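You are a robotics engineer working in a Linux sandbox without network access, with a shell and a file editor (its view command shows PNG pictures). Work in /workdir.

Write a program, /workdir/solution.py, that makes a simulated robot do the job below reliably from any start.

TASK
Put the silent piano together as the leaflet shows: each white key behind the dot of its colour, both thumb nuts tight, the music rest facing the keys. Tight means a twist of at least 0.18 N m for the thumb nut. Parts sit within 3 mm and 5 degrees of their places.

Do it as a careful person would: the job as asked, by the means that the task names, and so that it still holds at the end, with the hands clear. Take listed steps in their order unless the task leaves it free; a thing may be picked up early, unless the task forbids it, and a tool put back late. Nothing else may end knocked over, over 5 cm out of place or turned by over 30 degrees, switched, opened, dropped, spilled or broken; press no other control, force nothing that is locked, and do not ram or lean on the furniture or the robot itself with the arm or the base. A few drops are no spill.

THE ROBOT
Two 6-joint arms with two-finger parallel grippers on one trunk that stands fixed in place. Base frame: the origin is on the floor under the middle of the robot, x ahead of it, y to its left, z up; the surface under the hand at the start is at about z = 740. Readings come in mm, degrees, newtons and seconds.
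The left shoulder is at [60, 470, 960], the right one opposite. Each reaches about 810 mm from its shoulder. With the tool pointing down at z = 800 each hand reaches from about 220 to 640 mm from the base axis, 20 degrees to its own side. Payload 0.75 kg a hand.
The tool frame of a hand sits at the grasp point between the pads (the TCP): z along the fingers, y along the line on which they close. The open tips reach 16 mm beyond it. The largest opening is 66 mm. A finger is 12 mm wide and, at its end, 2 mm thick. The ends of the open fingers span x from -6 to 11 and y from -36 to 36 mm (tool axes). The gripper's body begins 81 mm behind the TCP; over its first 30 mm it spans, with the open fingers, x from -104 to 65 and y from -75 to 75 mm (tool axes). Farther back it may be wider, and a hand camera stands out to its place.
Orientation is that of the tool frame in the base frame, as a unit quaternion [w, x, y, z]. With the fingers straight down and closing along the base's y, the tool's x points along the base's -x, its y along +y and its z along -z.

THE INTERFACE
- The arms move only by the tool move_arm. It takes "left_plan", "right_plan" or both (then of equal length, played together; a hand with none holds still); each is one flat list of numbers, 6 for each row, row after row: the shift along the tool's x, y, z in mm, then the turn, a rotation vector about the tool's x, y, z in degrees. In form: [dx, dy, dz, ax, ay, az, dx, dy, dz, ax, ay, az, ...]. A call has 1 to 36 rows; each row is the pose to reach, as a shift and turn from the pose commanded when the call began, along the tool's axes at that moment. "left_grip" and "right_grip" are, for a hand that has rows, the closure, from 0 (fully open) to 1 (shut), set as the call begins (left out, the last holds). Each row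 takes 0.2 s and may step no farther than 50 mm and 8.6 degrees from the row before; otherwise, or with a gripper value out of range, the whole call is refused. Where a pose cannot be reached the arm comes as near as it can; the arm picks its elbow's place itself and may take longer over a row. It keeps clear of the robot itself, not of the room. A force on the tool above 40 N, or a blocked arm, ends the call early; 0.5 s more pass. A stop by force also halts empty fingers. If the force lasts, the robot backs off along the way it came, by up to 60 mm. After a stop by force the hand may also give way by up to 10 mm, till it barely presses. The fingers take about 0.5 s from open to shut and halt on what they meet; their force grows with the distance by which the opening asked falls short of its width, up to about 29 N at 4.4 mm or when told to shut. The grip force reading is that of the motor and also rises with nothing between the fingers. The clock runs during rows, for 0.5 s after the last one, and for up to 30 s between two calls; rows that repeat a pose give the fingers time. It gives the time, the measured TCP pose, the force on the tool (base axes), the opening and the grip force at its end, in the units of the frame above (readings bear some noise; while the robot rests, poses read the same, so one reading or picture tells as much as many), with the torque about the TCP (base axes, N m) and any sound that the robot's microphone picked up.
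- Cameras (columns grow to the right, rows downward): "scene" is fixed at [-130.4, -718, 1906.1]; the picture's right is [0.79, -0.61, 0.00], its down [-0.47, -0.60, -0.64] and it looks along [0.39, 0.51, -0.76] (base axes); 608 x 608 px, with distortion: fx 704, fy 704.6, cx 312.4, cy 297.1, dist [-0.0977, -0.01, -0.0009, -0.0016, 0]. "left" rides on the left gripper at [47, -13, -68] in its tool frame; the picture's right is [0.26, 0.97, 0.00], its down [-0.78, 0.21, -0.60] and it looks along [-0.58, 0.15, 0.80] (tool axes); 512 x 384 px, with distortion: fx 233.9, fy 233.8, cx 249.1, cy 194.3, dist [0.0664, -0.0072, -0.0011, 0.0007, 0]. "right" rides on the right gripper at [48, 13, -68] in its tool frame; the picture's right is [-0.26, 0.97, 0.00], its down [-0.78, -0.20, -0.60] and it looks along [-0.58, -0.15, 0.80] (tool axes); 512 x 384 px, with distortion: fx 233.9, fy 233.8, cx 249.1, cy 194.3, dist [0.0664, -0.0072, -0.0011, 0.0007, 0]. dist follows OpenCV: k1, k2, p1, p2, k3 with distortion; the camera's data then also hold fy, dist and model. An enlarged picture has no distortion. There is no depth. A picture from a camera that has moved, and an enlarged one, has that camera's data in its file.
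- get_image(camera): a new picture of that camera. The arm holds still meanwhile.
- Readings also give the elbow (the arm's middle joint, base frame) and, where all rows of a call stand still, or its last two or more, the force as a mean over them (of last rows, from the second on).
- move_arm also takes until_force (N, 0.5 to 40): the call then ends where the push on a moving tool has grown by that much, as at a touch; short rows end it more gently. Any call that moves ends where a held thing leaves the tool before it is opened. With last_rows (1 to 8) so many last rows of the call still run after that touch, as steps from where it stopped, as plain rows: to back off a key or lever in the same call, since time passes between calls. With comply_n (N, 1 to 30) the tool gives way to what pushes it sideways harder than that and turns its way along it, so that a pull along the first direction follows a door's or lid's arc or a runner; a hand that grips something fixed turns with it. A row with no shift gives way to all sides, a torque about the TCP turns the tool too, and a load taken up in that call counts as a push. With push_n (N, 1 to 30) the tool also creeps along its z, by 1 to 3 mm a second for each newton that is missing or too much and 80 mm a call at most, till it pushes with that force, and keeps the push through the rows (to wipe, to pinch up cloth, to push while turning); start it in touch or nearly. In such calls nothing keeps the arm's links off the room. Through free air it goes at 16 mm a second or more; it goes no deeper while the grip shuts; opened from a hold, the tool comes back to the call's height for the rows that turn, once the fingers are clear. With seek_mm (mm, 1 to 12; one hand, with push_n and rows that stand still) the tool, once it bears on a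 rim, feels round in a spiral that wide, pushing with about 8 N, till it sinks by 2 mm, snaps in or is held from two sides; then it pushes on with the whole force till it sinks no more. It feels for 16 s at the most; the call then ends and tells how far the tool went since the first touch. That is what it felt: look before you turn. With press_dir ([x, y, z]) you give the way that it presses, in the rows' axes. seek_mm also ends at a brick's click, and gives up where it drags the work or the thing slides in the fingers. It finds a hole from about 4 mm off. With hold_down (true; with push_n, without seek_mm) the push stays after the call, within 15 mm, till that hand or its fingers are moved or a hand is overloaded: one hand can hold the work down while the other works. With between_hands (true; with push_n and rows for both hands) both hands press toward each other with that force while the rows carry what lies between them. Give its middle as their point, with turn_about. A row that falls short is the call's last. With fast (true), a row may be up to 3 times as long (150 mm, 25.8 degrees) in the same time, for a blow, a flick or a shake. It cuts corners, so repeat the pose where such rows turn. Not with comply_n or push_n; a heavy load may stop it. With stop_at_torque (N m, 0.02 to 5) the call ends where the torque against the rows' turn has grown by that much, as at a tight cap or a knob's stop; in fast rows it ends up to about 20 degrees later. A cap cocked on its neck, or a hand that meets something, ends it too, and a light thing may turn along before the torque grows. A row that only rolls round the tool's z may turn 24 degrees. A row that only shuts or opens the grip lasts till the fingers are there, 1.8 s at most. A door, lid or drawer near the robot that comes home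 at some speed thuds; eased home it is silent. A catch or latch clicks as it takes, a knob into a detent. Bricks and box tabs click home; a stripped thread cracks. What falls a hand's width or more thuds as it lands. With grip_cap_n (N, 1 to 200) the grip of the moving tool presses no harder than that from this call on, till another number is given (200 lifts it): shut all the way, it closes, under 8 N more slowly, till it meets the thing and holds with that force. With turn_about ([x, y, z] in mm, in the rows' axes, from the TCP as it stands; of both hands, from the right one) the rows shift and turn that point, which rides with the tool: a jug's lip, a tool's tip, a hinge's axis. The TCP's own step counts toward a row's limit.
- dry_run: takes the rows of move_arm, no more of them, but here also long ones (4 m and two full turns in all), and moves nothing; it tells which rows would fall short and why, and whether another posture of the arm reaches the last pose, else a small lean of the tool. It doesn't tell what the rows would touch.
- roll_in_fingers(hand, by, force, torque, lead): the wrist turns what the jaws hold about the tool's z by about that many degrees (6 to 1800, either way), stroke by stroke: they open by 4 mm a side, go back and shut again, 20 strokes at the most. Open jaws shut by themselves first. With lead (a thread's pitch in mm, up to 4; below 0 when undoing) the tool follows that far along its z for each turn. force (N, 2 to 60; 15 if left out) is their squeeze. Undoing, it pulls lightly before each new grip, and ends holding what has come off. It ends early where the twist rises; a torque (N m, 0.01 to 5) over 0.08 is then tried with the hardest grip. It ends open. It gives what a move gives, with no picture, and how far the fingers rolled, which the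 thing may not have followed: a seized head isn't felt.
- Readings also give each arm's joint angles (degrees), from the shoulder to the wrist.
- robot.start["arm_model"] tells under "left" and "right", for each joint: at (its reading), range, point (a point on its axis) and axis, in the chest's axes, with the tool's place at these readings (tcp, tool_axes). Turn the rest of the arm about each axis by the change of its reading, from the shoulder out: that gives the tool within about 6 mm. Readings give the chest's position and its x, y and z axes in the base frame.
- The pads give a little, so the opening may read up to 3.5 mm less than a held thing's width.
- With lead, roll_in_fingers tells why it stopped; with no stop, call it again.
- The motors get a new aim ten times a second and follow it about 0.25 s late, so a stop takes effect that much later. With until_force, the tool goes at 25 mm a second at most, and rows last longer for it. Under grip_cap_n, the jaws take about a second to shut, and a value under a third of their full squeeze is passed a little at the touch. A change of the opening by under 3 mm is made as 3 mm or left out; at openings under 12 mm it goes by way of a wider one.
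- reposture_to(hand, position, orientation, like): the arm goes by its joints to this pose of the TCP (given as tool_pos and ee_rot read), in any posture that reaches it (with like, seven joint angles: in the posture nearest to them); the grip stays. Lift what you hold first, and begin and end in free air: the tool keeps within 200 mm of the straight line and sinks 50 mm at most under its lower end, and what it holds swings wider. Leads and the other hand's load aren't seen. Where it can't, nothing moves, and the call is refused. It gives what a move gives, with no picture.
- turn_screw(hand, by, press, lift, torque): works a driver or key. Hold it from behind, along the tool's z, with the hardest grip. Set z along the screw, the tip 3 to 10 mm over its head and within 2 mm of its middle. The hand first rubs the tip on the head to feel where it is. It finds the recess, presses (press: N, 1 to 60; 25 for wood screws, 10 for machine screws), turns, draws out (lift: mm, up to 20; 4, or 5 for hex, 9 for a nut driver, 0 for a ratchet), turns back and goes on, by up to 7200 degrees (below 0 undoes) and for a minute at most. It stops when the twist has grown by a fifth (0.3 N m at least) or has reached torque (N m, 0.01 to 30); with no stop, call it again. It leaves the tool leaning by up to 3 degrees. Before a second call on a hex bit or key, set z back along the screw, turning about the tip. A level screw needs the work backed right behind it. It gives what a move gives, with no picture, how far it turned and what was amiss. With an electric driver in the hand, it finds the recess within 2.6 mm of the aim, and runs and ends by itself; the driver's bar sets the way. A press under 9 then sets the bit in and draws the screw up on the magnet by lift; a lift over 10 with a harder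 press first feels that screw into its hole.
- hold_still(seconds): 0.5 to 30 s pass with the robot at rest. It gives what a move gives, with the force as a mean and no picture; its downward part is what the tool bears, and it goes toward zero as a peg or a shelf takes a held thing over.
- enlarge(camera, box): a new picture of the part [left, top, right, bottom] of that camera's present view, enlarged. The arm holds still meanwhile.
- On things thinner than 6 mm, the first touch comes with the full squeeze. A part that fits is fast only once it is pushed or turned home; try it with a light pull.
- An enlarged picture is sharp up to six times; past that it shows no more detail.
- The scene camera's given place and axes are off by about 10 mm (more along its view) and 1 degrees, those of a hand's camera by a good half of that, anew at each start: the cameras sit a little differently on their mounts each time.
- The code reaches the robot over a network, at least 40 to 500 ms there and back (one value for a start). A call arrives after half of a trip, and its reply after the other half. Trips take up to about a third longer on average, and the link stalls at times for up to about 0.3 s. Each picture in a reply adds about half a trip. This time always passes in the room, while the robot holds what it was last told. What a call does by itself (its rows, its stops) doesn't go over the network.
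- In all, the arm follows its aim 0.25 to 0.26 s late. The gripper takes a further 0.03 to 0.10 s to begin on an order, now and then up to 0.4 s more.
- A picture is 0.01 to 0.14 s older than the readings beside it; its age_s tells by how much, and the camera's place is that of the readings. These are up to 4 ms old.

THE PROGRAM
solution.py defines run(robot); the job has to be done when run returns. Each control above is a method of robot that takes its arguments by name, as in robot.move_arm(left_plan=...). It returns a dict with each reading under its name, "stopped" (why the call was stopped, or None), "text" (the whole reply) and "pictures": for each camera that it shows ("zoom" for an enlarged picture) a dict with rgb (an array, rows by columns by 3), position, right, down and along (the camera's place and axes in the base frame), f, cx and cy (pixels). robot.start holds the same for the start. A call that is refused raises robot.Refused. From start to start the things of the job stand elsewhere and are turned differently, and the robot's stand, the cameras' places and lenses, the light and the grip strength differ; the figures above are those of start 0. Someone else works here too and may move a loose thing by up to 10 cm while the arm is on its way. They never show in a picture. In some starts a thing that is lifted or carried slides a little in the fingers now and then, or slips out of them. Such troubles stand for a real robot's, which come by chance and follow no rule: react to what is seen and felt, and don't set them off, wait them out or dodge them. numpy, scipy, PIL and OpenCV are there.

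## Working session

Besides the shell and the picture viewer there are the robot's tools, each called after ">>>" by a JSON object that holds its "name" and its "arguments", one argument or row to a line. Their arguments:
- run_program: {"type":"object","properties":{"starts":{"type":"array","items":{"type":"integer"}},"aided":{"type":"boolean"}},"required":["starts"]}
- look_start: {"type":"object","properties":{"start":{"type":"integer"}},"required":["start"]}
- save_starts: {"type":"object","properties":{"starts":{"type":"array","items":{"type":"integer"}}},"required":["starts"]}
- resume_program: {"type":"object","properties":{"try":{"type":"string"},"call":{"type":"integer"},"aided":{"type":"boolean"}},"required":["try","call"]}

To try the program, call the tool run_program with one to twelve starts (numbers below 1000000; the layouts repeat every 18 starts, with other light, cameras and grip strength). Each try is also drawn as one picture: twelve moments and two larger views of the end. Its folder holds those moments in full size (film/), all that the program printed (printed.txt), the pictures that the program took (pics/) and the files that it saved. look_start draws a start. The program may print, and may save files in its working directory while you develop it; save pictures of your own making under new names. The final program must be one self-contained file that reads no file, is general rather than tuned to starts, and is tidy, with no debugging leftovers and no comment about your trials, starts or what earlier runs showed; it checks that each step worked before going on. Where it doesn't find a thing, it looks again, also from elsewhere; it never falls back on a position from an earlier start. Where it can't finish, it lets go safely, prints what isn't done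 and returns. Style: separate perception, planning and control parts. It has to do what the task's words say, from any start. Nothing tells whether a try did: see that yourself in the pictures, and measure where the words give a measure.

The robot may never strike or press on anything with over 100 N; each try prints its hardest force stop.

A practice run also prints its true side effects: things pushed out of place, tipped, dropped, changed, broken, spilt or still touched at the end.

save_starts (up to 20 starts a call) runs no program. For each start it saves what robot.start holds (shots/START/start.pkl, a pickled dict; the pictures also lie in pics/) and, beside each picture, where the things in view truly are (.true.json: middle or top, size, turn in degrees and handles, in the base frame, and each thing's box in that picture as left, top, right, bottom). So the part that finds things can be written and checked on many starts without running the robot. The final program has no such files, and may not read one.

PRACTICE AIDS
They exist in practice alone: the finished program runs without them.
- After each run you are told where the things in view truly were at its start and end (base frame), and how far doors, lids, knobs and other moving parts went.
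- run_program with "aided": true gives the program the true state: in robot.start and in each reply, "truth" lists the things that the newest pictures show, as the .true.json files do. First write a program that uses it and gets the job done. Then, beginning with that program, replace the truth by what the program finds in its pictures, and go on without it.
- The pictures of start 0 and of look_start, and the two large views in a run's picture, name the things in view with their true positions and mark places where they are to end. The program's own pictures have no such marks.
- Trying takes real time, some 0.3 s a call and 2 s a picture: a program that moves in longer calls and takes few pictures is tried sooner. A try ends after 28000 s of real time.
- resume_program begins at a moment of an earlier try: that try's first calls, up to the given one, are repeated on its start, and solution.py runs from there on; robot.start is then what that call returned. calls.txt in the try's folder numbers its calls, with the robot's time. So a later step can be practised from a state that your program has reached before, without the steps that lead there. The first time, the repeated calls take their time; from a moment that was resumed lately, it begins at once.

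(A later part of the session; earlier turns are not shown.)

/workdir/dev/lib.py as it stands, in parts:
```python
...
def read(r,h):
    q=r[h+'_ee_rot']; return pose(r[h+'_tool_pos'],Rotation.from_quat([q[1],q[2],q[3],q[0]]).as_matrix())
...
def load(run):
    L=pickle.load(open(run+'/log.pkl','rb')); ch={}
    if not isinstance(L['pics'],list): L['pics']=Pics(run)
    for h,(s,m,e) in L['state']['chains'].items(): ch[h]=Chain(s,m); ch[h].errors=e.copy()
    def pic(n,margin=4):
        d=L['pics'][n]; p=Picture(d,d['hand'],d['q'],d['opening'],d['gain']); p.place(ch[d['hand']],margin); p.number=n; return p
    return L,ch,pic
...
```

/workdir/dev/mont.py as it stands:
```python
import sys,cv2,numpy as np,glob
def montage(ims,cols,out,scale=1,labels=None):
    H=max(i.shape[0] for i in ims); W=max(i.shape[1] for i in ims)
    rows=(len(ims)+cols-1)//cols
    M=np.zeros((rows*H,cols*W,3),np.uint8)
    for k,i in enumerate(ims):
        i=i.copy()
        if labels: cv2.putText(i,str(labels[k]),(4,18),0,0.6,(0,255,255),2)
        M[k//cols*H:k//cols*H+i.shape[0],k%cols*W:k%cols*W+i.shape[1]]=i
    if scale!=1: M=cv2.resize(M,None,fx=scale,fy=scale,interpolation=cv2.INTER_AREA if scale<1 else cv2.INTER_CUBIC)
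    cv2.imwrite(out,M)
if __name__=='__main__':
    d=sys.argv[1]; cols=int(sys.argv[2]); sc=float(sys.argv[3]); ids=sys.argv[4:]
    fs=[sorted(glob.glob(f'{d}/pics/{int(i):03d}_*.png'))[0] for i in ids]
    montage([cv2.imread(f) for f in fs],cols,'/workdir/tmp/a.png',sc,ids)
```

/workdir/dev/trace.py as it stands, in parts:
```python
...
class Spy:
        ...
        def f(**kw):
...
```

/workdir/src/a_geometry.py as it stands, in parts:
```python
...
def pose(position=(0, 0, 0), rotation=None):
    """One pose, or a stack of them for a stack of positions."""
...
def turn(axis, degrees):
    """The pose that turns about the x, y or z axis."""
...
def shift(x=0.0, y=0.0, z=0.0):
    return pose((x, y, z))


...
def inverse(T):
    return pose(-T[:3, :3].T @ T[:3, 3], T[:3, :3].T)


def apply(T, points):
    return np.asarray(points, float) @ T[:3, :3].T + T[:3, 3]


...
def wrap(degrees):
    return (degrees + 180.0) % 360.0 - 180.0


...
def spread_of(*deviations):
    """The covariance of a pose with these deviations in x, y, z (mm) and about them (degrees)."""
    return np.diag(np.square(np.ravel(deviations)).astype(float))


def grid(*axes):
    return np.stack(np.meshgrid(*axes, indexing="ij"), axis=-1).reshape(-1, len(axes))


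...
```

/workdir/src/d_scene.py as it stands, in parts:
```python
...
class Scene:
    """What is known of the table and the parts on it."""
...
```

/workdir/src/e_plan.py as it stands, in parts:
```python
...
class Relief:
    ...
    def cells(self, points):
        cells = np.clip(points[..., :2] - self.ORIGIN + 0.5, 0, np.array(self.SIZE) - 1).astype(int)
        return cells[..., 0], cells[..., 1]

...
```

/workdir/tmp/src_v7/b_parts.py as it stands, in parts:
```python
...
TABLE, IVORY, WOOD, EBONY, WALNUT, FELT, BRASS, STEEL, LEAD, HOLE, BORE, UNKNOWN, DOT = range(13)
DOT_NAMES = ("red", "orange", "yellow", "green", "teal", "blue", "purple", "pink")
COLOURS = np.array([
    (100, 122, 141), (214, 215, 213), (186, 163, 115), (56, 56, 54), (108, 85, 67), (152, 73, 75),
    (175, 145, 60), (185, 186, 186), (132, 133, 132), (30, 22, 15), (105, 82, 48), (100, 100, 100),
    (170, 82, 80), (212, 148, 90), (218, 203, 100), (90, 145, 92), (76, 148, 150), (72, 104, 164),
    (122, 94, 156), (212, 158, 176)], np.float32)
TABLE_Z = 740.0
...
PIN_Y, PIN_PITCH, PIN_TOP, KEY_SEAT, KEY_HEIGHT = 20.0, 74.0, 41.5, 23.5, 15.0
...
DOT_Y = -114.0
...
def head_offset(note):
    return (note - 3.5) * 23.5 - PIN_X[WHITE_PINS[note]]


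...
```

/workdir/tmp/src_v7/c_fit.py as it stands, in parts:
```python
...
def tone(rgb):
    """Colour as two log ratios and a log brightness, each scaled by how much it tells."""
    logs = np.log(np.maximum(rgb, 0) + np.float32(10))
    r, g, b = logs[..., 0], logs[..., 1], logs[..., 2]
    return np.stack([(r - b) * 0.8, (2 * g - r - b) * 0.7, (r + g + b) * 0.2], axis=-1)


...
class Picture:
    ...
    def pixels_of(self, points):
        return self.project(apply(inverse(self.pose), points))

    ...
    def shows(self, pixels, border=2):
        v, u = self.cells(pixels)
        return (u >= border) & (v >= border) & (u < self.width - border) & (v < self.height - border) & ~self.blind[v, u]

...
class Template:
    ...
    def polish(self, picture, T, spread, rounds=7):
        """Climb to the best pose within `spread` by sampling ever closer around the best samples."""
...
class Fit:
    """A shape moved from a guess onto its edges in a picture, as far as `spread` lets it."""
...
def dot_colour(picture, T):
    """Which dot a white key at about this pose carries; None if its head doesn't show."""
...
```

```bash
cd /workdir; grep -vE "ease|grip|bed pic|hold pic|offsets|lowered|move_arm|above_seat" runs/017_start23/notes.txt | head -90 | cut -c1-210
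```

```text
[10 18] look left pic 2 doubt 4.87 missing 13
[13 29] look left pic 3 doubt 3.04 missing 13
[15 36] look left pic 4 doubt 1.96 missing 13
[18 48] look left pic 5 doubt 1.12 missing 12
[20 52] look left pic 6 doubt 0.91 missing 12
[23 62] look left pic 7 doubt 0.68 missing 12
[25 69] look left pic 8 doubt 0.63 missing 8
[28 78] look left pic 9 doubt 0.61 missing 8
[30 82] look left pic 10 doubt 0.59 missing 6
[33 92] look right pic 11 doubt 3.87 missing 6
[36 102] look right pic 12 doubt 2.56 missing 6
[39 114] look right pic 13 doubt 1.41 missing 6
[41 123] look right pic 14 doubt 1.13 missing ['teal ', 'purpl', 'pink ', 'black', 'music']
[43 129] look right pic 15 doubt 0.54 missing ['teal ', 'purpl', 'pink ', 'black', 'music']
[46 136] look left pic 16 doubt 0.55 missing ['teal ', 'pink ', 'black', 'music']
[48 142] look left pic 17 doubt 0.48 missing ['teal ', 'pink ', 'black', 'music']
[51 150] look left pic 18 doubt 0.40 missing ['teal ', 'pink ', 'black', 'music']
[53 155] look left pic 19 doubt 0.40 missing ['pink ', 'black', 'music']
[55 160] look left pic 20 doubt 0.39 missing ['pink ', 'black', 'music']
[57 167] look left pic 21 doubt 0.38 missing ['pink ', 'black', 'music']
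[59 171] look left pic 22 doubt 0.38 missing ['pink ', 'black', 'music']
[61 179] look left pic 23 doubt 0.37 missing ['pink ', 'black', 'music']
[63 184] look left pic 24 doubt 0.36 missing ['pink ', 'black', 'music']
[65 192] look left pic 25 doubt 0.36 missing ['pink ', 'black', 'music']
[67 199] look left pic 26 doubt 0.35 missing ['pink ', 'black', 'music']
[70 210] look left pic 27 doubt 0.35 missing ['pink ', 'black', 'music']
[72 215] look left pic 28 doubt 0.35 missing ['pink ', 'black', 'music']
[74 221] look left pic 29 doubt 0.35 missing ['pink ', 'black', 'music']
[76 230] look left pic 30 doubt 0.35 missing ['pink ', 'black', 'music']
[78 236] look left pic 31 doubt 0.35 missing ['pink ', 'black', 'music']
[78 236] SURVEYED [('key', [501.0, -89.0]), ('red', [467.0, 128.0]), ('ora', [535.0, 69.0]), ('yel', [560.0, 174.0]), ('gre', [578.0, -312.0]), ('tea', [692.0, 343.0]), ('blu', [522.0, -250.0]), ('pur', [534.0,
[78 236] FETCH green key right 0,38,10/22 yaw90 cost 0.3 at [ 577.61 -312.21] 
[81 248]   confirm green key pic 32 [ 0.69 -0.99 -0.19 -0.1  -0.   -0.14] 201/1.00
[85 253] INSERT green key [-16.79  20.    23.5 ] lift 0.0 q [  44.   60.   46.  -20.   62. -129.]
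[95 269] SEATED green key
[95 269] FETCH blue key right 0,-20,10/22 yaw90 cost 1.0 at [ 521.6  -249.53] 
[97 273]   confirm blue key pic 38 [ 0.74 -0.36 -0.01  0.01 -0.   -0.11] 168/0.99
[101 278] INSERT blue key [36.93 20.   23.5 ] lift 0.0 q [  45.   43.   81.  -26.   46. -121.]
[108 290]   RUB
[112 296]   RUB
[122 311] TROUBLE in insert the blue key isn't on its pins
[122 311] RECOVER
[125 318] look left pic 48 doubt 0.35 missing ['pink ', 'black', 'music']
[127 323] look left pic 49 doubt 0.35 missing ['pink ', 'black', 'music']
[129 328] look left pic 50 doubt 0.35 missing ['pink ', 'black', 'music']
[131 331] look left pic 51 doubt 0.35 missing ['pink ', 'black', 'music']
[133 335] look left pic 52 doubt 0.35 missing ['pink ', 'black', 'music']
[135 340] look left pic 53 doubt 0.35 missing ['pink ', 'black', 'music']
[135 340] CHECK ON PINS blue key right
[142 358] TROUBLE in check_on_pins the blue key isn't on its pins
[142 358] RECOVER
[145 366] look left pic 57 doubt 0.35 missing ['pink ', 'black', 'music']
[147 369] look left pic 58 doubt 0.35 missing ['pink ', 'black', 'music']
[149 374] look left pic 59 doubt 0.35 missing ['pink ', 'black', 'music']
[151 380] look left pic 60 doubt 0.35 missing ['pink ', 'black', 'music']
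[153 384] look left pic 61 doubt 0.35 missing ['pink ', 'black', 'music']
[155 388] look left pic 62 doubt 0.35 missing ['pink ', 'black', 'music']
[155 388] CHECK ON PINS blue key right
[162 406] TROUBLE in check_on_pins the blue key isn't on its pins
[162 406] RECOVER
[165 414] look left pic 66 doubt 0.35 missing ['pink ', 'black', 'music']
[167 417] look left pic 67 doubt 0.35 missing ['pink ', 'black', 'music']
[169 421] look left pic 68 doubt 0.35 missing ['pink ', 'black', 'music']
[171 425] look left pic 69 doubt 0.35 missing ['pink ', 'black', 'music']
[173 430] look left pic 70 doubt 0.35 missing ['pink ', 'black', 'music']
[175 434] look left pic 71 doubt 0.35 missing ['pink ', 'black', 'music']
[175 434] FETCH blue key right 0,-65,5/18 yaw90 rescue[0. 0. 1.] cost 0.1 at [ 518.8  -127.06] 
[178 444]   confirm blue key pic 72 [-0.17  0.9   0.03  2.57  1.21 -1.04] 120/0.75 127/0.86 87/0.79 84/0.82 17/0.15 112/0.41 112/0.42 86/0.26
[182 450] SET DOWN blue key [ 563. -280.]
[187 458]   confirm blue key pic 74 [ 0.09  0.13 -0.42  0.08  0.   -0.01] 134/0.99
[187 458] FETCH blue key right 0,38,10/22 yaw90 cost 0.1 at [ 563.6  -280.98] 
[189 462]   confirm blue key pic 75 [-0.45 -0.48  0.18 -0.23 -0.01  0.04] 204/0.99
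[194 470] INSERT blue key [36.93 20.   23.5 ] lift 0.0 q [  40.   51.   66.  -22.   51. -129.]
[204 484] SEATED blue key
[204 484] FETCH red key left 0,-20,11/30 yaw90 cost 1.4 at [467.24 127.66] 
[208 498]   confirm red key pic 81 [   8.76   -1.24   16.78    0.55 -178.86   -1.79] 89/0.42 89/0.42 94/0.43 88/0.30 105/0.41 87/0.33 155/0.65 54/0.24 161/0.58 148/0.53
[208 498] TROUBLE in fetch the red key has moved
[208 498] RECOVER
[211 503] look left pic 82 doubt 0.35 missing ['pink ', 'black', 'music']
[213 508] look left pic 83 doubt 0.35 missing ['pink ', 'black', 'music']
[215 512] look left pic 84 doubt 0.35 missing ['pink ', 'black', 'music']
[217 519] look left pic 85 doubt 0.35 missing ['pink ', 'black', 'music']
[219 523] look left pic 86 doubt 0.35 missing ['pink ', 'black', 'music']
[221 528] look left pic 87 doubt 0.35 missing ['pink ', 'black', 'music']
[221 528] FETCH red key left -0,-65,10/18 yaw90 rescue[ 0. -0. -1.] cost 0.9 at [466.67 118.83] 
[224 539]   confirm red key pic 88 [-0.52 -0.02  0.25 -0.05 -0.    0.12] 110/0.99 104/0.64 103/0.64 108/0.60 78/0.65 110/0.99 111/0.99 110/0.98 94/0.97
[227 547] TROUBLE in fetch the fingers didn't get beside the red key
[227 547] RECOVER
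[230 552] look left pic 89 doubt 0.35 missing ['pink ', 'black', 'music']
[232 557] look left pic 90 doubt 0.35 missing ['pink ', 'black', 'music']
```

```bash
cd /workdir && grep -E "FETCH|INSERT|SLIDE|slid|SCREW|TROUBLE|SEATED|RECOVER|on stud|comes_off|twist taken|SET DOWN|DRAG|find_again" runs/017_start35/notes.txt | awk '/SEATED key rail/{on=1} on' | head -90 | cut -c1-200
```

```text
[455 1017] SEATED key rail
[455 1017] FETCH thumb nut right 0,4,4/0 yaw90 cost 0.4 at [ 355.43 -270.35] relay to [ 485. -392.]
[461 1032] SET DOWN thumb nut [ 485. -392.]
[466 1040] FETCH thumb nut right 3,-2,4/0 yaw-30 cost 0.5 at [ 333.99 -165.98] relay to [ 433. -420.]
[473 1060] SET DOWN thumb nut [ 433. -420.]
[478 1070] SLIDE right 40,0,6/38 yaw180 [530.   -60.73] -88.6 -> [ 410.   -210.73] -88.6
[486 1094] TROUBLE in follow_bed the key bed isn't where it was
[488 1100] RECOVER
[491 1107] FETCH thumb nut right 2,3,4/0 yaw60 cost 0.0 at [ 484.61 -391.15] 
[497 1121] INSERT thumb nut [109.  43.  57.] lift 0.0 q [  30.   48.   63.   -1.   67. -147.]
[508 1150] SCREW start stroke 300.0 end -297.5 tilt 0
[510 1153]   on stud [1.67 1.74 7.72]
[519 1175] TROUBLE in tighten the fingers didn't close on the thumb nut
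[519 1175] RECOVER
[523 1180] TROUBLE in step the thumb nut has come off its stud
[523 1180] RECOVER
[525 1188]   find_again thumb nut pic 162 None 0/0.00 0/0.00 0/0.00 0/0.00 2/0.10 5/0.24 4/0.15
[527 1195]   find_again thumb nut pic 163 None 0/0.00 0/0.00 0/0.00 0/0.00 2/0.10 4/0.20 4/0.20
[529 1201]   find_again thumb nut pic 164 None 11/0.61 0/0.00 0/0.00 0/0.00 0/0.00 0/0.00 0/0.00
[532 1210]   find_again thumb nut pic 165 None 0/0.00 0/0.00 0/0.00 0/0.00 0/0.00 0/0.00 0/0.00
[534 1216]   find_again thumb nut pic 166 None 0/0.00 0/0.00 0/0.00 0/0.00 4/0.12 0/0.00 0/0.00
[536 1225]   find_again thumb nut pic 167 None 0/0.00 0/0.00 0/0.00
[536 1225] FETCH thumb nut right -1,-1,6/-37 yaw60 cost 12.6 at [ 433.65 -420.6 ] 
[544 1242] INSERT thumb nut [-109.   43.   57.] lift 0.5 q [ 40.  59.  47.  26.  42. -47.]
[552 1261] SCREW start stroke 60.0 end -60 tilt -37
[554 1264]   on stud [-4.09 -0.23  9.56]
[556 1268]   on stud [-1.29 -0.6   9.16]
[558 1270]   on stud [-0.91 -0.76 18.13]
[558 1270]   comes_off True
[558 1270] TROUBLE in start the thumb nut didn't go on its stud
[558 1270] RECOVER
[560 1274] INSERT thumb nut [-109.   43.   57.] lift 1.1 q [ 41.  63.  37.  19.  51. -39.]
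[565 1281] SCREW start stroke 60.0 end -60 tilt -37
[567 1283]   on stud [0.46 0.65 7.15]
[808 1715] TROUBLE in regrip the fingers didn't get around the thumb nut
[808 1715] RECOVER
[812 1725]   find_again thumb nut pic 233 None 0/0.00 0/0.00 0/0.00
[816 1738]   find_again thumb nut pic 234 None 0/0.00 0/0.00 0/0.00 0/0.00 0/0.00 0/0.00 0/0.00
[819 1750]   find_again thumb nut pic 235 None 11/0.65 0/0.00 0/0.00 0/0.00 0/0.00 0/0.00
[822 1759]   find_again thumb nut pic 236 None 0/0.00 0/0.00 0/0.00
[824 1767]   find_again thumb nut pic 237 None 0/0.00 0/0.00 0/0.00 0/0.00 0/0.00 0/0.00 0/0.00
[826 1774]   find_again thumb nut pic 238 None 0/0.00 0/0.00 0/0.00
[901 1905]   twist taken 0.35
[903 1908] SEATED thumb nut
[905 1915]   find_again thumb nut pic 257 None 0/0.00 14/0.88 0/0.00 0/0.00 0/0.00 3/0.11 0/0.00
[907 1925]   find_again thumb nut pic 258 None 4/0.18 0/0.00 0/0.00 0/0.00 0/0.00
[910 1935]   find_again thumb nut pic 259 None 0/0.00 0/0.00 0/0.00
[914 1948]   find_again thumb nut pic 260 None 0/0.00 0/0.00 0/0.00 0/0.00 0/0.00 0/0.00 0/0.00
[917 1958]   find_again thumb nut pic 261 None 0/0.00 0/0.00 0/0.00
[920 1965]   find_again thumb nut pic 262 None 0/0.00 0/0.00 0/0.00 0/0.00 0/0.00
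[923 1974]   find_again thumb nut pic 263 None 0/0.00 0/0.00 0/0.00
[926 1983]   find_again thumb nut pic 264 None 0/0.00 0/0.00 0/0.00 0/0.00 0/0.00 0/0.00 0/0.00
[928 1991]   find_again thumb nut pic 265 None 4/0.17 0/0.00 0/0.00 0/0.00 0/0.00 0/0.00 0/0.00
```

```bash
cd /workdir && sed -n 200,362p src/c_fit.py; cat tmp/m1.py tmp/v4.py
```

```text
        return T @ from_vector(mean)

    def on_table(self, picture, wanted):
        """Batches of all poses on the table, at places for which `wanted` holds and that show the right colours."""
        xs, ys = np.arange(170, 860, self.step), np.arange(-760, 760, self.step)
        places = grid(xs, ys, [TABLE_Z])
        odds = picture.odds()[(slice(None), *picture.cells(picture.pixels_of(places + 14 * UP)))]
        likely, near = np.ones(len(places), bool), np.ones((int(40 / self.step) | 1,) * 2, np.uint8)
        for kind in self.around_origin:
            likely &= cv2.dilate((odds[kind] > 0.3).reshape(len(xs), len(ys)).astype(np.uint8), near).ravel() > 0
        places = places[likely][wanted(places[likely])]
        for start in range(0, len(places), 100):
            yield (self.turns + pose(places[start:start + 100])[:, None] - np.eye(4)).reshape(-1, 4, 4)

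    def candidates(self, picture, batches, limit):
        """The best distinct poses among some batches of them."""
        def best(poses):
            return poses[np.argsort(-self.score(picture, poses, 48))[:1500]]

        poses = np.zeros((0, 4, 4))
        for batch in batches:
            poses = np.concatenate([poses if len(poses) < 5000 else best(poses), batch[self.score(picture, batch, 15) > 0.1]])
        poses = best(poses)
        scores, found = self.score(picture, poses), []
        while len(found) < limit and len(poses) and scores.max() > 0.18:
            best = poses[scores.argmax()]
            found.append(best)
            apart = np.linalg.norm(poses[:, :3, 3] - best[:3, 3], axis=1) > 20
            scores[~apart & (poses[:, :3, 0] @ best[:3, 0] > 0)] = -1
        return found


class Edges:
    """The points of one body's edges that a picture should show, with the colours on both sides."""

    def __init__(self, picture, shape, T, others):
        to_camera = inverse(picture.pose) @ T
        points = apply(to_camera, shape.points)
        pixels = picture.project(points)
        along = picture.project(points + 0.05 * shape.tangents @ to_camera[:3, :3].T) - pixels
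        normals = unit(along[:, ::-1] * [1, -1])
        scale = picture.f / np.maximum(points[:, 2], 1.0)
        keep = (np.arange(len(points)) % 2 == 0) | (scale > 1.8)
        keep &= (points[:, 2] > 20) & picture.shows(pixels + 3 * normals) & picture.shows(pixels - 3 * normals)
        ids = np.nonzero(keep & (np.linalg.norm(along, axis=1) > 0.02 * scale) & (shape.sizes * scale > 5))[0]
        probes = pixels[ids, None] + np.array([-2.5, -0.4, 0.4, 2.5])[:, None] * normals[ids, None]
        hits = cast([(shape, T)] + others, picture.pose[:3, 3], picture.rays(probes).reshape(-1, 3))
        depth, material, upward, owner = (values.reshape(-1, 4) for values in hits)
        ahead, slack = points[ids, 2, None] - depth[:, 1:3], 0.5 + 3.0 / scale[ids, None]
        seen = (ahead < slack).all(1) & ((np.abs(ahead) < slack) & (owner[:, 1:3] == 0)).any(1)
        colours = COLOURS[material] * (0.5 + 0.5 * np.clip(upward, 0, 1))[..., None]
        for shiny in (EBONY, BRASS):
            tops = (material == shiny) & (upward > 0.8) & (owner == 0)
            if tops[:, ::3].sum() > 8:
                colours[tops] = np.median(picture.smooth[picture.cells(probes[:, ::3][tops[:, ::3]])], axis=0)
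        steps = np.linalg.norm(np.diff(tone(colours), axis=1), axis=2)
        plain = np.maximum(steps[:, 0], steps[:, 2]) < 0.45 * steps[:, 1]
        across = unit(np.cross(shape.tangents[ids], shape.points[ids] - inverse(to_camera)[:3, 3]))
        jut = (shape.outward[ids] * across).sum(1)
        good = seen & plain & (steps[:, 1] > 0.2) & (material != UNKNOWN).all(1) & (material[:, 1:3] != EBONY).any(1)
        crease, sharp = material[:, 1] == material[:, 2], shape.bevels[ids] < 0.7
        good &= np.where(crease, sharp & (scale[ids] < 1.5), sharp | (np.abs(jut) >= 1))
        inset = across * (np.sign(jut) * np.maximum(np.abs(jut) - 1, 0) * shape.bevels[ids])[:, None]
        self.picture, self.ids = picture, ids[good]
        self.points, self.normals = shape.points[self.ids] - inset[good], normals[self.ids]
        self.colours, self.across = colours[good][:, 1:3], across[good]
        self.slack = np.clip(shape.plays[self.ids] * scale[self.ids], 1.0, 7.0)
        self.found = self.targets = None

    def weights(self):
        """How much each channel of tone counts: hue tells little in the dark, and brightness little in shadows."""
        hue = np.clip((self.colours.mean(2).min(1) - 15) / 50, 0.1, 1.0)
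        hue_step = hue * np.linalg.norm(np.diff(tone(self.colours), axis=1)[:, 0, :2], axis=1)
        return np.c_[hue, hue, np.maximum(1 / (1 + (hue_step / 0.4) ** 2), 0.4)]

    def search(self, T, reach):
        """Find each point's edge within `reach` pixels, or a little more than its slack, of where the pose puts it."""
        picture, side = self.picture, 4
        pixels = picture.pixels_of(apply(T, self.points))
        reach = np.maximum(reach, 1.5 * self.slack)[:, None]
        steps = np.arange(-round(2 * reach.max()) - side, round(2 * reach.max()) + side + 1) * 0.5
        probes = pixels[:, None] + steps[:, None] * self.normals[:, None]
        profile = picture.sample(probes)
        weights = self.weights()[:, None]
        tones, wanted = tone(profile) * weights, tone(self.colours) * weights
        before, after, step = tones[:, :-2 * side], tones[:, 2 * side:], wanted[:, 1] - wanted[:, 0]
        amount = ((after - before) * step[:, None]).sum(2) / (step ** 2).sum(1)[:, None]
        likeness = (unit(after - before) * unit(step)[:, None]).sum(2)
        oddness = np.minimum(np.linalg.norm(before - wanted[:, :1], axis=2), 1.0) \
            + np.minimum(np.linalg.norm(after - wanted[:, 1:], axis=2), 1.0)
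        slope = ((profile[:, side + 1:-side + 1] - profile[:, side - 1:-side - 1])
                 * unit(profile[:, 2 * side:] - profile[:, :-2 * side])).sum(2)
        peak = np.zeros_like(slope, bool)
        peak[:, 1:-1] = (slope[:, 1:-1] >= slope[:, :-2]) & (slope[:, 1:-1] > slope[:, 2:]) & (slope[:, 1:-1] > 1.5)
        shown = picture.shows(probes, 1)
        usable = peak & (amount > 0.3) & (likeness > 0.6) & shown[:, :-2 * side] & shown[:, 2 * side:]
        usable &= np.abs(steps[side:-side]) < reach
        score = np.minimum(amount, 1.0) - 0.7 * oddness - 0.4 * np.abs(steps[side:-side]) / reach
        best = np.clip(np.where(usable, score, -9).argmax(1), 1, slope.shape[1] - 2)
        rows = np.arange(len(best))
        a, b, c = slope[rows, best - 1], slope[rows, best], slope[rows, best + 1]
        offset = steps[best + side] + 0.25 * (a - c) / np.minimum(a - 2 * b + c, -1e-6)
        self.found = usable[rows, best]
        self.targets = (pixels + offset[:, None] * self.normals)[self.found]

    def misses(self, T):
        """How far (pixels) each found edge lies from where the pose puts it, and how that changes with it."""
        to_camera = inverse(self.picture.pose) @ T
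        points, normals = self.points[self.found], self.normals[self.found]
        seen = apply(to_camera, points)
        misses = ((self.picture.project(seen) - self.targets) * normals).sum(1)
        slopes = np.c_[normals, -(normals * seen[:, :2]).sum(1) / seen[:, 2]] * self.picture.f / seen[:, 2:]
        slopes = slopes @ to_camera[:3, :3]
        return misses, np.c_[slopes, np.cross(points, slopes) * np.radians(1)]


class Fit:
    """A shape moved from a guess onto its edges in a picture, as far as `spread` lets it."""

    def __init__(self, picture, shape, guess, spread, others, start=None, reaches=(5.0, 3.0, 1.5)):
        self.pose, self.spread = guess if start is None else start, spread
        self.share, self.count, self.pinned, self.prior = 0.0, 0, False, 1.0
        stiffness = np.linalg.inv(spread)
        for reach in reaches:
            self.edges = Edges(picture, shape, self.pose, others)
            if len(self.edges.ids) < 10:
                return
            self.edges.search(self.pose, reach)
            slack = self.edges.slack[self.edges.found]
            for width in np.geomspace(reach / 2, max(reach / 5, 0.5), 5):
                misses, slopes = self.edges.misses(self.pose)
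                weights = 0.5 / slack ** 2 / (1 + (misses / np.maximum(width, slack / 2)) ** 2) ** 1.5
                self.information, self.gradient = slopes.T @ (slopes * weights[:, None]), slopes.T @ (weights * misses)
                self.spread = np.linalg.inv(self.information + stiffness)
                step = -self.spread @ (self.gradient + stiffness @ to_vector(inverse(guess) @ self.pose))
                self.pose = self.pose @ from_vector(step)
                self.gradient = self.gradient + self.information @ step
        on_edge = np.zeros(len(self.edges.ids), bool)
        on_edge[self.edges.found] = np.abs(misses) < slack
        groups = [on_edge[np.abs(self.edges.across[:, axis]) > 0.5] for axis in np.argsort(np.abs(self.pose[2, :3]))[:2]]
        self.count, self.pinned = int(on_edge.sum()), min(group.sum() for group in groups) >= 5
        self.share = min([on_edge.mean()] + [group.mean() + 0.15 for group in groups if len(group) >= 8])

    def merit(self):
        return self.count * self.share * self.prior

    def credit(self):
        """The merit for choosing among different ways of lying, which show different numbers of edges."""
        return self.merit() * self.share ** 2


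def dot_colour(picture, T):
    """Which dot a white key at about this pose carries; None if its head doesn't show."""
    pixels = picture.pixels_of(apply(T, grid(np.arange(-10.0, 11), DOT_Y + np.arange(-8.0, 9), [KEY_HEIGHT])))
    if not picture.shows(pixels).all():
        return None
    tones = tone(picture.smooth[picture.cells(pixels)])
    hues = tones[:, :2] - np.median(tones[tones[:, 2] >= np.percentile(tones[:, 2], 85), :2], axis=0)
    hues = hues[(np.linalg.norm(hues, axis=1) > 0.09) & (np.linalg.norm(tones - tone(COLOURS[TABLE]), axis=1) > 0.1)]
    if len(hues) < 60:
        return None
    votes = np.bincount((unit(hues) @ unit(tone(COLOURS[DOT:])[:, :2]).T).argmax(1), minlength=8)
    return int(votes.argmax()) if votes.max() > 0.5 * len(hues) else None
import pickle,sys,cv2,os,numpy as np
ims=[]
for a in sys.argv[1:]:
    run,ns=a.split(':')
    for n in ns.split(','):
        im=cv2.resize(np.ascontiguousarray(pickle.load(open('runs/%s/p/%s.pkl'%(run,n),'rb'))['rgb'][...,::-1]),(480,360),interpolation=cv2.INTER_AREA); cv2.putText(im,'%s:%s'%(run,n),(5,18),0,0.55,(0,255,255),1); ims.append(im)
while len(ims)%3: ims.append(ims[0]*0)
cv2.imwrite('tmp/v.png',np.vstack([np.hstack(ims[i:i+3]) for i in range(0,len(ims),3)])); print('ok')
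exec(open('/workdir/dev/lib.py').read())
ims=[]; Z=1.0
for a in sys.argv[1:]:
    run,n=a.split(':'); n=int(n); L,ch,pic=load('runs/'+run); sc=scene_at(L,ch,n); p=pic(n); P=sc.held()
    if P: sc.measure_hold(p,P)
    im=overlay(p,sc.bodies(),Z); cs,_=cv2.findContours(cv2.resize(p.blind.astype(np.uint8),None,fx=Z,fy=Z),cv2.RETR_LIST,cv2.CHAIN_APPROX_SIMPLE); cv2.drawContours(im,cs,-1,(255,0,255),1); cv2.putText(im,a,(5,18),0,0.55,(0,255,255),1); ims.append(im)
while len(ims)%3: ims.append(ims[0]*0)
cv2.imwrite('tmp/v.png',np.vstack([np.hstack(ims[i:i+3]) for i in range(0,len(ims),3)])); print('ok')
```

```bash
cd /workdir && cat > tmp/d1.py <<'E'
# dot colours against truth: for every picture, every flat loose white key (true pose), what dot_colour says
exec(open('/workdir/dev/lib.py').read())
def true_pose(t,sh):
    T=turn('z',t['turn'] if 'turn' in t else t['turned']); return pose(np.r_[t['middle'][:2],TABLE_Z])@T@shift(*-sh.middle[:2])
if __name__=='__main__':
  L,ch,pic=load('runs/017_start23'); print(L['pics'][5]['truth'][:2])
  for n in range(2,32):
    rows=L['pics'][n]['parts']; print(n,[(r[0][:3],r[1][:2,3].round().astype(int).tolist()) for r in rows[1:9] if r[1] is not None] if n in(3,4,5,6,9,10,17,20) else '',end=' ')
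E
python3 tmp/d1.py | cut -c1-2500; python3 tmp/m1.py 017_start23:2,5,8,20,81,88
```

```text
[{'name': 'key bed', 'centre': [495.0, -91.0, 772.0], 'size': [244.0, 280.0, 65.0], 'yaw': -93.0, 'tilt': 0, 'foot_top_z': [740.0, 805.0]}, {'name': 'red dot key', 'centre': [523.0, 276.0, 747.0], 'size': [23.0, 245.0, 15.0], 'yaw': -89.0, 'tilt': 0, 'foot_top_z': [740.0, 755.0]}]
2  3 [('blu', [516, -253])] 4 [('blu', [509, -254])] 5 [('blu', [508, -254])] 6 [('ora', [529, 62]), ('blu', [511, -257])] 7  8  9 [('red', [461, 121]), ('ora', [528, 62]), ('yel', [555, 166]), ('gre', [566, -321]), ('blu', [511, -257])] 10 [('red', [461, 121]), ('ora', [529, 62]), ('yel', [555, 166]), ('gre', [566, -320]), ('blu', [511, -257])] 11  12  13  14  15  16  17 [('red', [467, 127]), ('ora', [535, 69]), ('yel', [560, 174]), ('gre', [578, -313]), ('blu', [522, -250]), ('pur', [534, 228])] 18  19  20 [('red', [467, 128]), ('ora', [535, 69]), ('yel', [560, 174]), ('gre', [578, -312]), ('tea', [693, 342]), ('blu', [522, -250]), ('pur', [534, 228])] 21  22  23  24  25  26  27  28  29  30  31  
ok
```

View /workdir/tmp/v.png

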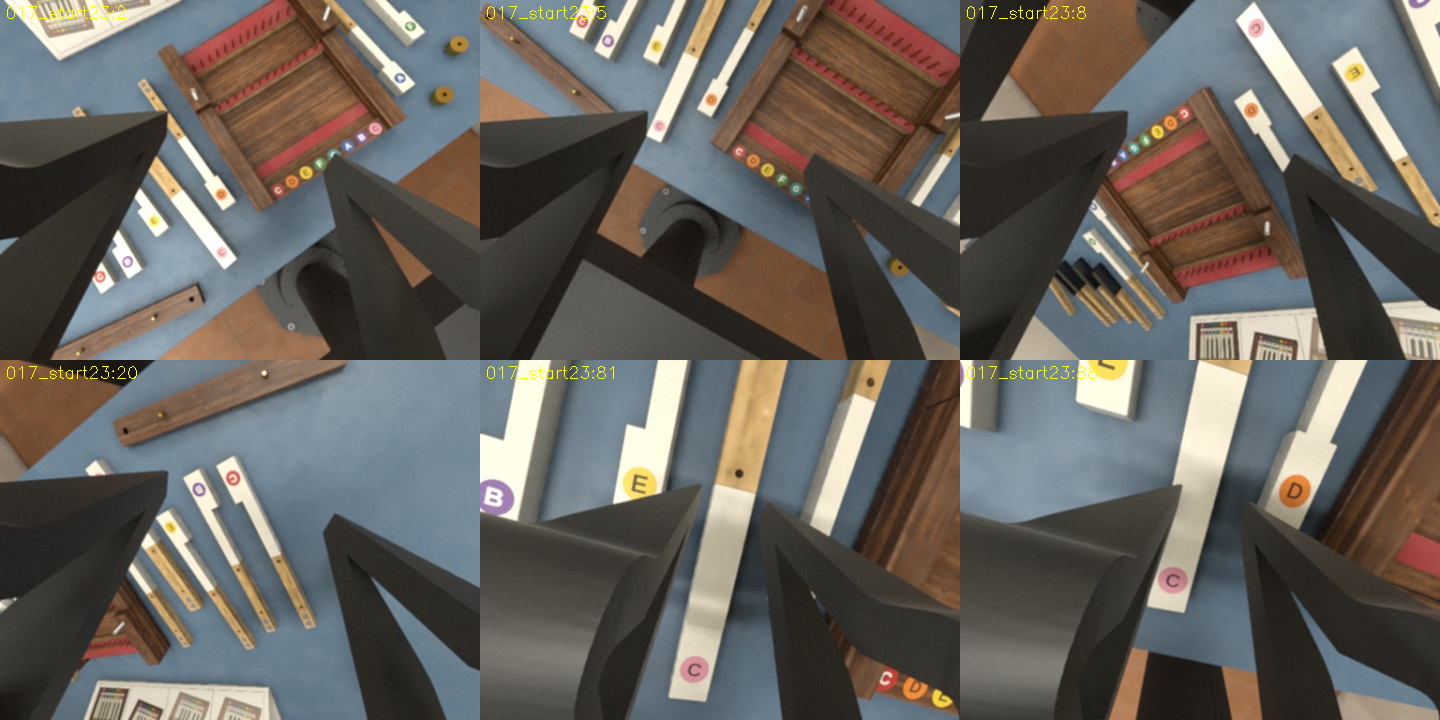

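```bash
cd /workdir && cat > tmp/d1.py <<'E'
exec(open('/workdir/dev/lib.py').read())
out=[]
for run in sorted(glob.glob('runs/01[4-7]_*'))[int(sys.argv[1])::2]:
    try: L,ch,pic=load(run)
    except Exception as e: continue
    sc=Scene(ch) if not out else sc
    for n in L['pics'].ids[2:34]:
        d=L['pics'][n]
        if not d.get('truth'): continue
        p=pic(n)
        for t in d['truth']:
            if 'dot key' not in t['name'] or t['tilt']>2 or abs(t['centre'][2]-747)>1.5: continue
            k=DOT_NAMES.index(t['name'].split()[0]); P=sc.parts[1+k]
            T=pose(np.r_[t['centre'][:2],TABLE_Z])@turn('z',t['yaw'])@shift(*-P.shape.middle[:2])
            c=apply(T,(head_offset(k),DOT_Y,15))
            if not p.shows(p.pixels_of(c[None]),6)[0] or np.linalg.norm(c-p.pose[:3,3])>640: continue
            sp=spread_of(4,4,0.1,0.1,0.1,1.5); T1=P.template.polish(p,T,sp); f=Fit(p,P.shape,T,4*sp,[],T1)
            if f.share<0.55 or not f.pinned: continue
            T2=sc.parts[2].template.polish(p,f.pose@shift(head_offset(k)/2),spread_of(3,4,.1,.1,.1,2))
            G=grid(np.arange(-18.0,19),DOT_Y+np.arange(-18.0,19),[KEY_HEIGHT]); px=p.pixels_of(apply(f.pose,G+(head_offset(k),0,0)))
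            out.append(dict(run=run[5:],n=n,k=k,dist=np.linalg.norm(c-p.pose[:3,3]),patch=p.smooth[p.cells(px)].reshape(37,37,3),shown=p.shows(px).reshape(37,37),said=dot_colour(p,T2),said_fit=dot_colour(p,f.pose),off=(inverse(f.pose@shift(head_offset(k)))@T2)[:2,3]))
pickle.dump(out,open('tmp/dots%s.pkl'%sys.argv[1],'wb')); print(len(out))
E
(timeout 560 python3 tmp/d1.py 0 & timeout 560 python3 tmp/d1.py 1; wait)
```

```text
969
1004
```

```bash
cd /workdir && cat > tmp/d2.py <<'E'
exec(open('/workdir/dev/lib.py').read())
D=pickle.load(open('tmp/dots0.pkl','rb'))+pickle.load(open('tmp/dots1.pkl','rb'))
C=np.zeros((8,9),int)
for d in D: C[d['k'],8 if d['said'] is None else d['said']]+=1
print(C); print('offsets',np.percentile(np.abs([d['off'] for d in D]),[50,90,99],axis=0))
rows=[]
for k in range(8):
    S=sorted([d for d in D if d['k']==k and d['shown'][8:29,8:29].all()],key=lambda d:d['dist']); S=[S[i] for i in np.linspace(0,len(S)-1,24).astype(int)]
    rows.append(np.hstack([np.uint8(np.clip(d['patch'][4:33,4:33],0,255))[...,::-1] for d in S]))
cv2.imwrite('tmp/v.png',cv2.resize(np.vstack(rows),None,fx=2,fy=2,interpolation=cv2.INTER_NEAREST))
E
python3 tmp/d2.py
```

```text
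[[143   0   0   0   0   0   0   0  13]
 [  0 306   0   0   0   0   0   0  33]
 [  0   0 232   0   0   0   0   0  21]
 [  0   0   0 254   0   0   0   0  34]
 [  0   0   0   0  70   0   0   0   4]
 [  0   0   0   0   0 303   0   0  38]
 [  0   0   0   0   0   1 181   0  34]
 [  5   0   0   1   1   0   0 271  28]]
offsets [[ 2.82  1.49]
 [ 6.82  3.15]
 [10.39  4.32]]
```

View /workdir/tmp/v.png

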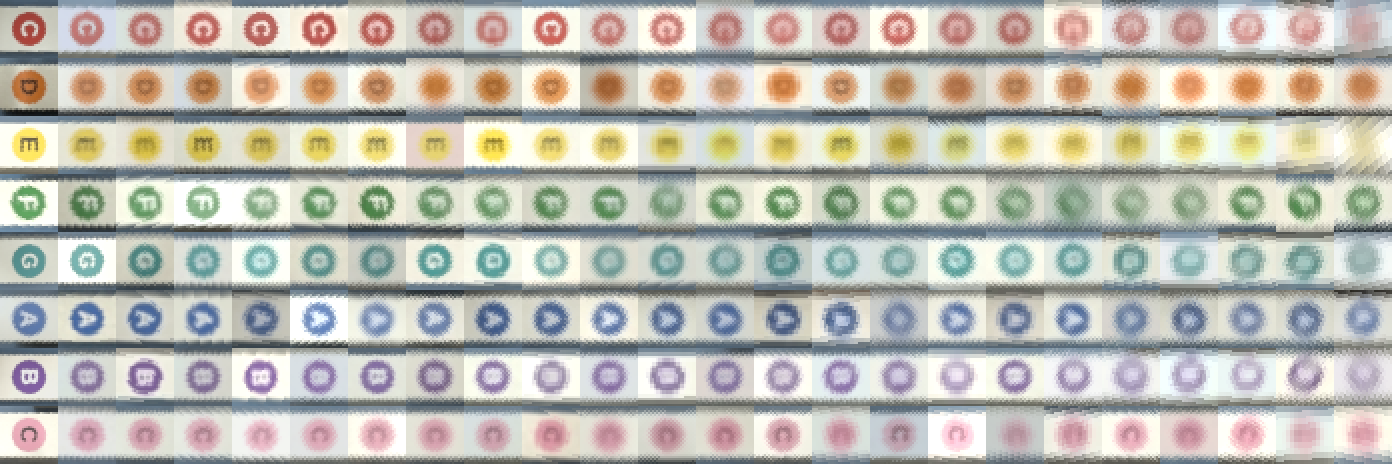

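```bash
cd /workdir && cat > tmp/d3.py <<'E'
exec(open('/workdir/dev/lib.py').read())
D=pickle.load(open('tmp/dots0.pkl','rb'))+pickle.load(open('tmp/dots1.pkl','rb'))
X,Y=np.meshgrid(np.arange(-18,19),np.arange(-18,19),indexing='ij'); R=np.hypot(X,Y)
dot=(R<7.1)&(R>3.5); white=(np.abs(X)<7)&(np.abs(Y)>11.5)&(np.abs(Y)<16.5)
F=[]
for d in D:
    if not d['shown'][dot|white].all(): continue
    a=np.log(d['patch'][dot].mean(0)+10)-np.log(np.median(d['patch'][white],0)+10)
    t=np.array([(a[0]-a[2])*.8,(2*a[1]-a[0]-a[2])*.7,a.sum()*.2]); F.append((d['k'],np.degrees(np.arctan2(t[1],t[0])),np.hypot(*t[:2]),t[2],d['dist'],-1 if d['said'] is None else d['said'],*t))
F=np.array(F); ref=tone(COLOURS[DOT:]); print(np.degrees(np.arctan2(ref[:,1],ref[:,0])).round())
for k in range(8):
    S=F[F[:,0]==k]; m=np.median(S[:,1]); print(DOT_NAMES[k],len(S),'hue',(m+np.percentile(wrap(S[:,1]-m),[0,1,10,50,90,99,100])).round(),'sat',np.percentile(S[:,2],[0,10,50,100]),'dark',np.percentile(S[:,3],[0,50,100]))
print(F[(F[:,0]!=F[:,5])&(F[:,5]>=0)][:,:6])
E
python3 tmp/d3.py
```

```text
[ -39.    7.   35.   92.  140. -174. -110.  -62.]
red 139 hue [-45. -44. -43. -41. -35. -28. -28.] sat [0.12 0.23 0.39 0.65] dark [-0.37 -0.24 -0.12]
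orange 286 hue [-12.  -9.  -5.  -1.   5.   9.  12.] sat [0.26 0.4  0.52 0.81] dark [-0.37 -0.27 -0.16]
yellow 211 hue [28. 30. 31. 33. 36. 40. 42.] sat [0.16 0.41 0.54 1.  ] dark [-0.3  -0.19 -0.08]
green 239 hue [ 83.  86.  93.  95.  98. 100. 101.] sat [0.11 0.18 0.27 0.45] dark [-0.37 -0.28 -0.16]
teal 66 hue [131. 132. 137. 144. 146. 147. 147.] sat [0.11 0.19 0.3  0.56] dark [-0.34 -0.23 -0.14]
blue 288 hue [-174. -171. -168. -165. -160. -157. -154.] sat [0.16 0.24 0.35 0.53] dark [-0.36 -0.28 -0.17]
purple 176 hue [-131. -126. -119. -115. -105.  -95.  -89.] sat [0.07 0.15 0.24 0.44] dark [-0.3 -0.2 -0.1]
pink 262 hue [-73. -70. -68. -66. -59. -47. -44.] sat [0.11 0.2  0.26 0.36] dark [-0.18 -0.13 -0.06]
[[   7.    -44.38    0.2    -0.09  334.44    0.  ]
 [   7.    -47.79    0.28   -0.14  290.44    0.  ]
 [   6.   -119.83    0.1    -0.14  587.69    5.  ]
 [   7.    -66.46    0.22   -0.13  589.97    4.  ]
 [   7.    -47.61    0.2    -0.1   449.52    0.  ]
 [   7.    -47.05    0.15   -0.08  318.58    0.  ]
 [   7.    -45.77    0.2    -0.1   408.81    0.  ]
 [   7.    -72.94    0.17   -0.11  143.32    3.  ]]
```

```bash
cd /workdir && awk '/^\[101 /{on=1} /^\[125 /{on=0} on' runs/017_start23/notes.txt | cut -c1-190; grep -A8 "CHECK ON PINS" runs/017_start23/notes.txt | head -9 | cut -c1-190; python3 tmp/v4.py 017_start23:40 017_start23:41 017_start23:42 017_start23:44 017_start23:45 017_start23:54; python3 - <<'E'
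import pickle
for n in (41,42,43,44,45,54):
    d=pickle.load(open('/workdir/runs/017_start23/p/%d.pkl'%n,'rb')); print(n,[(t['name'][:4],t['centre'],t['yaw'],t['tilt']) for t in d['truth'] if t['name'][:4] in('blue','key ') and 'rail' not in t['name']])
E
```

```text
[101 278]   hold pic 39 [ 0.37  0.07 -0.16 -0.11 -0.04  0.06] 151/0.95
[101 278] INSERT blue key [36.93 20.   23.5 ] lift 0.0 q [  45.   43.   81.  -26.   46. -121.]
[103 282]   hold pic 40 [ 0.01  0.09  0.06  0.05  0.   -0.09] 109/0.83 107/0.83 107/0.83 107/0.83 70/0.18 71/0.19 106/0.83 106/0.83 107/0.83
[103 282]   bed pic 40 [-0.4  -0.22  0.27  0.15  0.01 -0.09] 358/0.93
[103 282]   offsets [ 1.93 -2.86 31.4   1.96 -2.87 30.63]
[104 284]   ease [ 0.94 -0.25 -0.39 -0.05 -0.05  0.07] dq [-0.08  0.12 -0.13 -0.05 -0.03 -0.13] [-1  1  1 -1 -1  1]
[105 284]   hold pic 41 [ 0.02  0.02  0.04  0.1   0.01 -0.06] 111/0.87 112/0.88 112/0.88 112/0.88 84/0.28 78/0.19 111/0.88 110/0.87 100/0.80
[105 284]   bed pic 41 [ 0.09 -0.15  0.28  0.04  0.02  0.01] 523/0.93
[105 284]   offsets [ 0.09  1.15 21.38  0.08  1.15 21.51]
[107 287]   hold pic 42 [ 0.15  0.1   2.75  5.53 -0.17 -0.16] 84/0.66 110/0.85 109/0.84 108/0.85 77/0.28 109/0.85 110/0.85 109/0.85 46/0.37
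[108 290]   RUB
[111 294]   hold pic 43 [ 0.1   0.79  3.16  6.24 -0.52  0.16] 90/0.76 107/0.91
[112 296]   RUB
[115 300]   hold pic 44 [ 0.06  0.51  2.25  4.31 -0.3  -0.04] 95/0.84 103/0.90
[115 300]   lowered [-0.21 -0.39  6.01  0.9  -0.59 11.39]
[116 302]   grip 19.7 -> 19.2
[118 304]   bed pic 45 [-0.04 -0.14 -0.69 -0.06 -0.01  0.  ] 330/0.85
[118 304]   above_seat pic 45 None [-0.16 -0.28  6.72  0.96 -0.49 12.17] 84/0.15 85/0.17 83/0.15
[120 308]   bed pic 46 [-0.34  0.2   0.54  0.11 -0.03  0.02] 669/0.92
[120 308]   above_seat pic 46 None [ 0.2  -0.44  6.12  1.36 -0.64 11.43] 68/0.29 68/0.29 68/0.29
[122 311]   bed pic 47 [ 0.09 -0.33 -0.3  -0.02 -0.03  0.  ] 613/0.93
[122 311]   above_seat pic 47 None [ 0.13 -0.12  6.41  1.29 -0.32 11.74] 56/0.27 58/0.28 55/0.27
[122 311] TROUBLE in insert the blue key isn't on its pins
[122 311] RECOVER
[135 340] CHECK ON PINS blue key right
[138 350]   bed pic 54 [-0.3  -0.23  0.2   0.04 -0.13 -0.05] 351/0.92
[138 350]   above_seat pic 54 None [-0.2  -0.43  6.05  0.9  -0.63 11.36] 89/0.17 107/0.19 110/0.22
[140 354]   bed pic 55 [-0.43 -0.05  0.09  0.04  0.1   0.15] 686/0.94
[140 354]   above_seat pic 55 None [ 0.22 -0.45  6.01  1.51 -0.65 11.28] 70/0.30 69/0.29 69/0.29
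[142 358]   bed pic 56 [ 0.24  0.16 -0.37 -0.03 -0.02 -0.11] 612/0.93
[142 358]   above_seat pic 56 None [-0.04 -0.56  6.38  1.11 -0.76 11.69] 58/0.28 62/0.29 58/0.28
[142 358] TROUBLE in check_on_pins the blue key isn't on its pins
[142 358] RECOVER
ok
41 [('key ', [495.0, -91.0, 772.0], -93.0, 0), ('blue', [502.0, -127.0, 793.0], -93.0, 0)]
42 [('key ', [495.0, -91.0, 772.0], -93.0, 0), ('blue', [501.0, -126.0, 784.0], -96.0, 11)]
43 [('key ', [495.0, -91.0, 772.0], -93.0, 0), ('blue', [501.0, -126.0, 784.0], -95.0, 11)]
44 [('key ', [495.0, -91.0, 772.0], -93.0, 0), ('blue', [501.0, -126.0, 778.0], -95.0, 8)]
45 [('key ', [495.0, -91.0, 772.0], -93.0, 0), ('blue', [501.0, -126.0, 778.0], -95.0, 8)]
54 [('key ', [495.0, -91.0, 772.0], -93.0, 0), ('blue', [501.0, -126.0, 778.0], -95.0, 8)]
```

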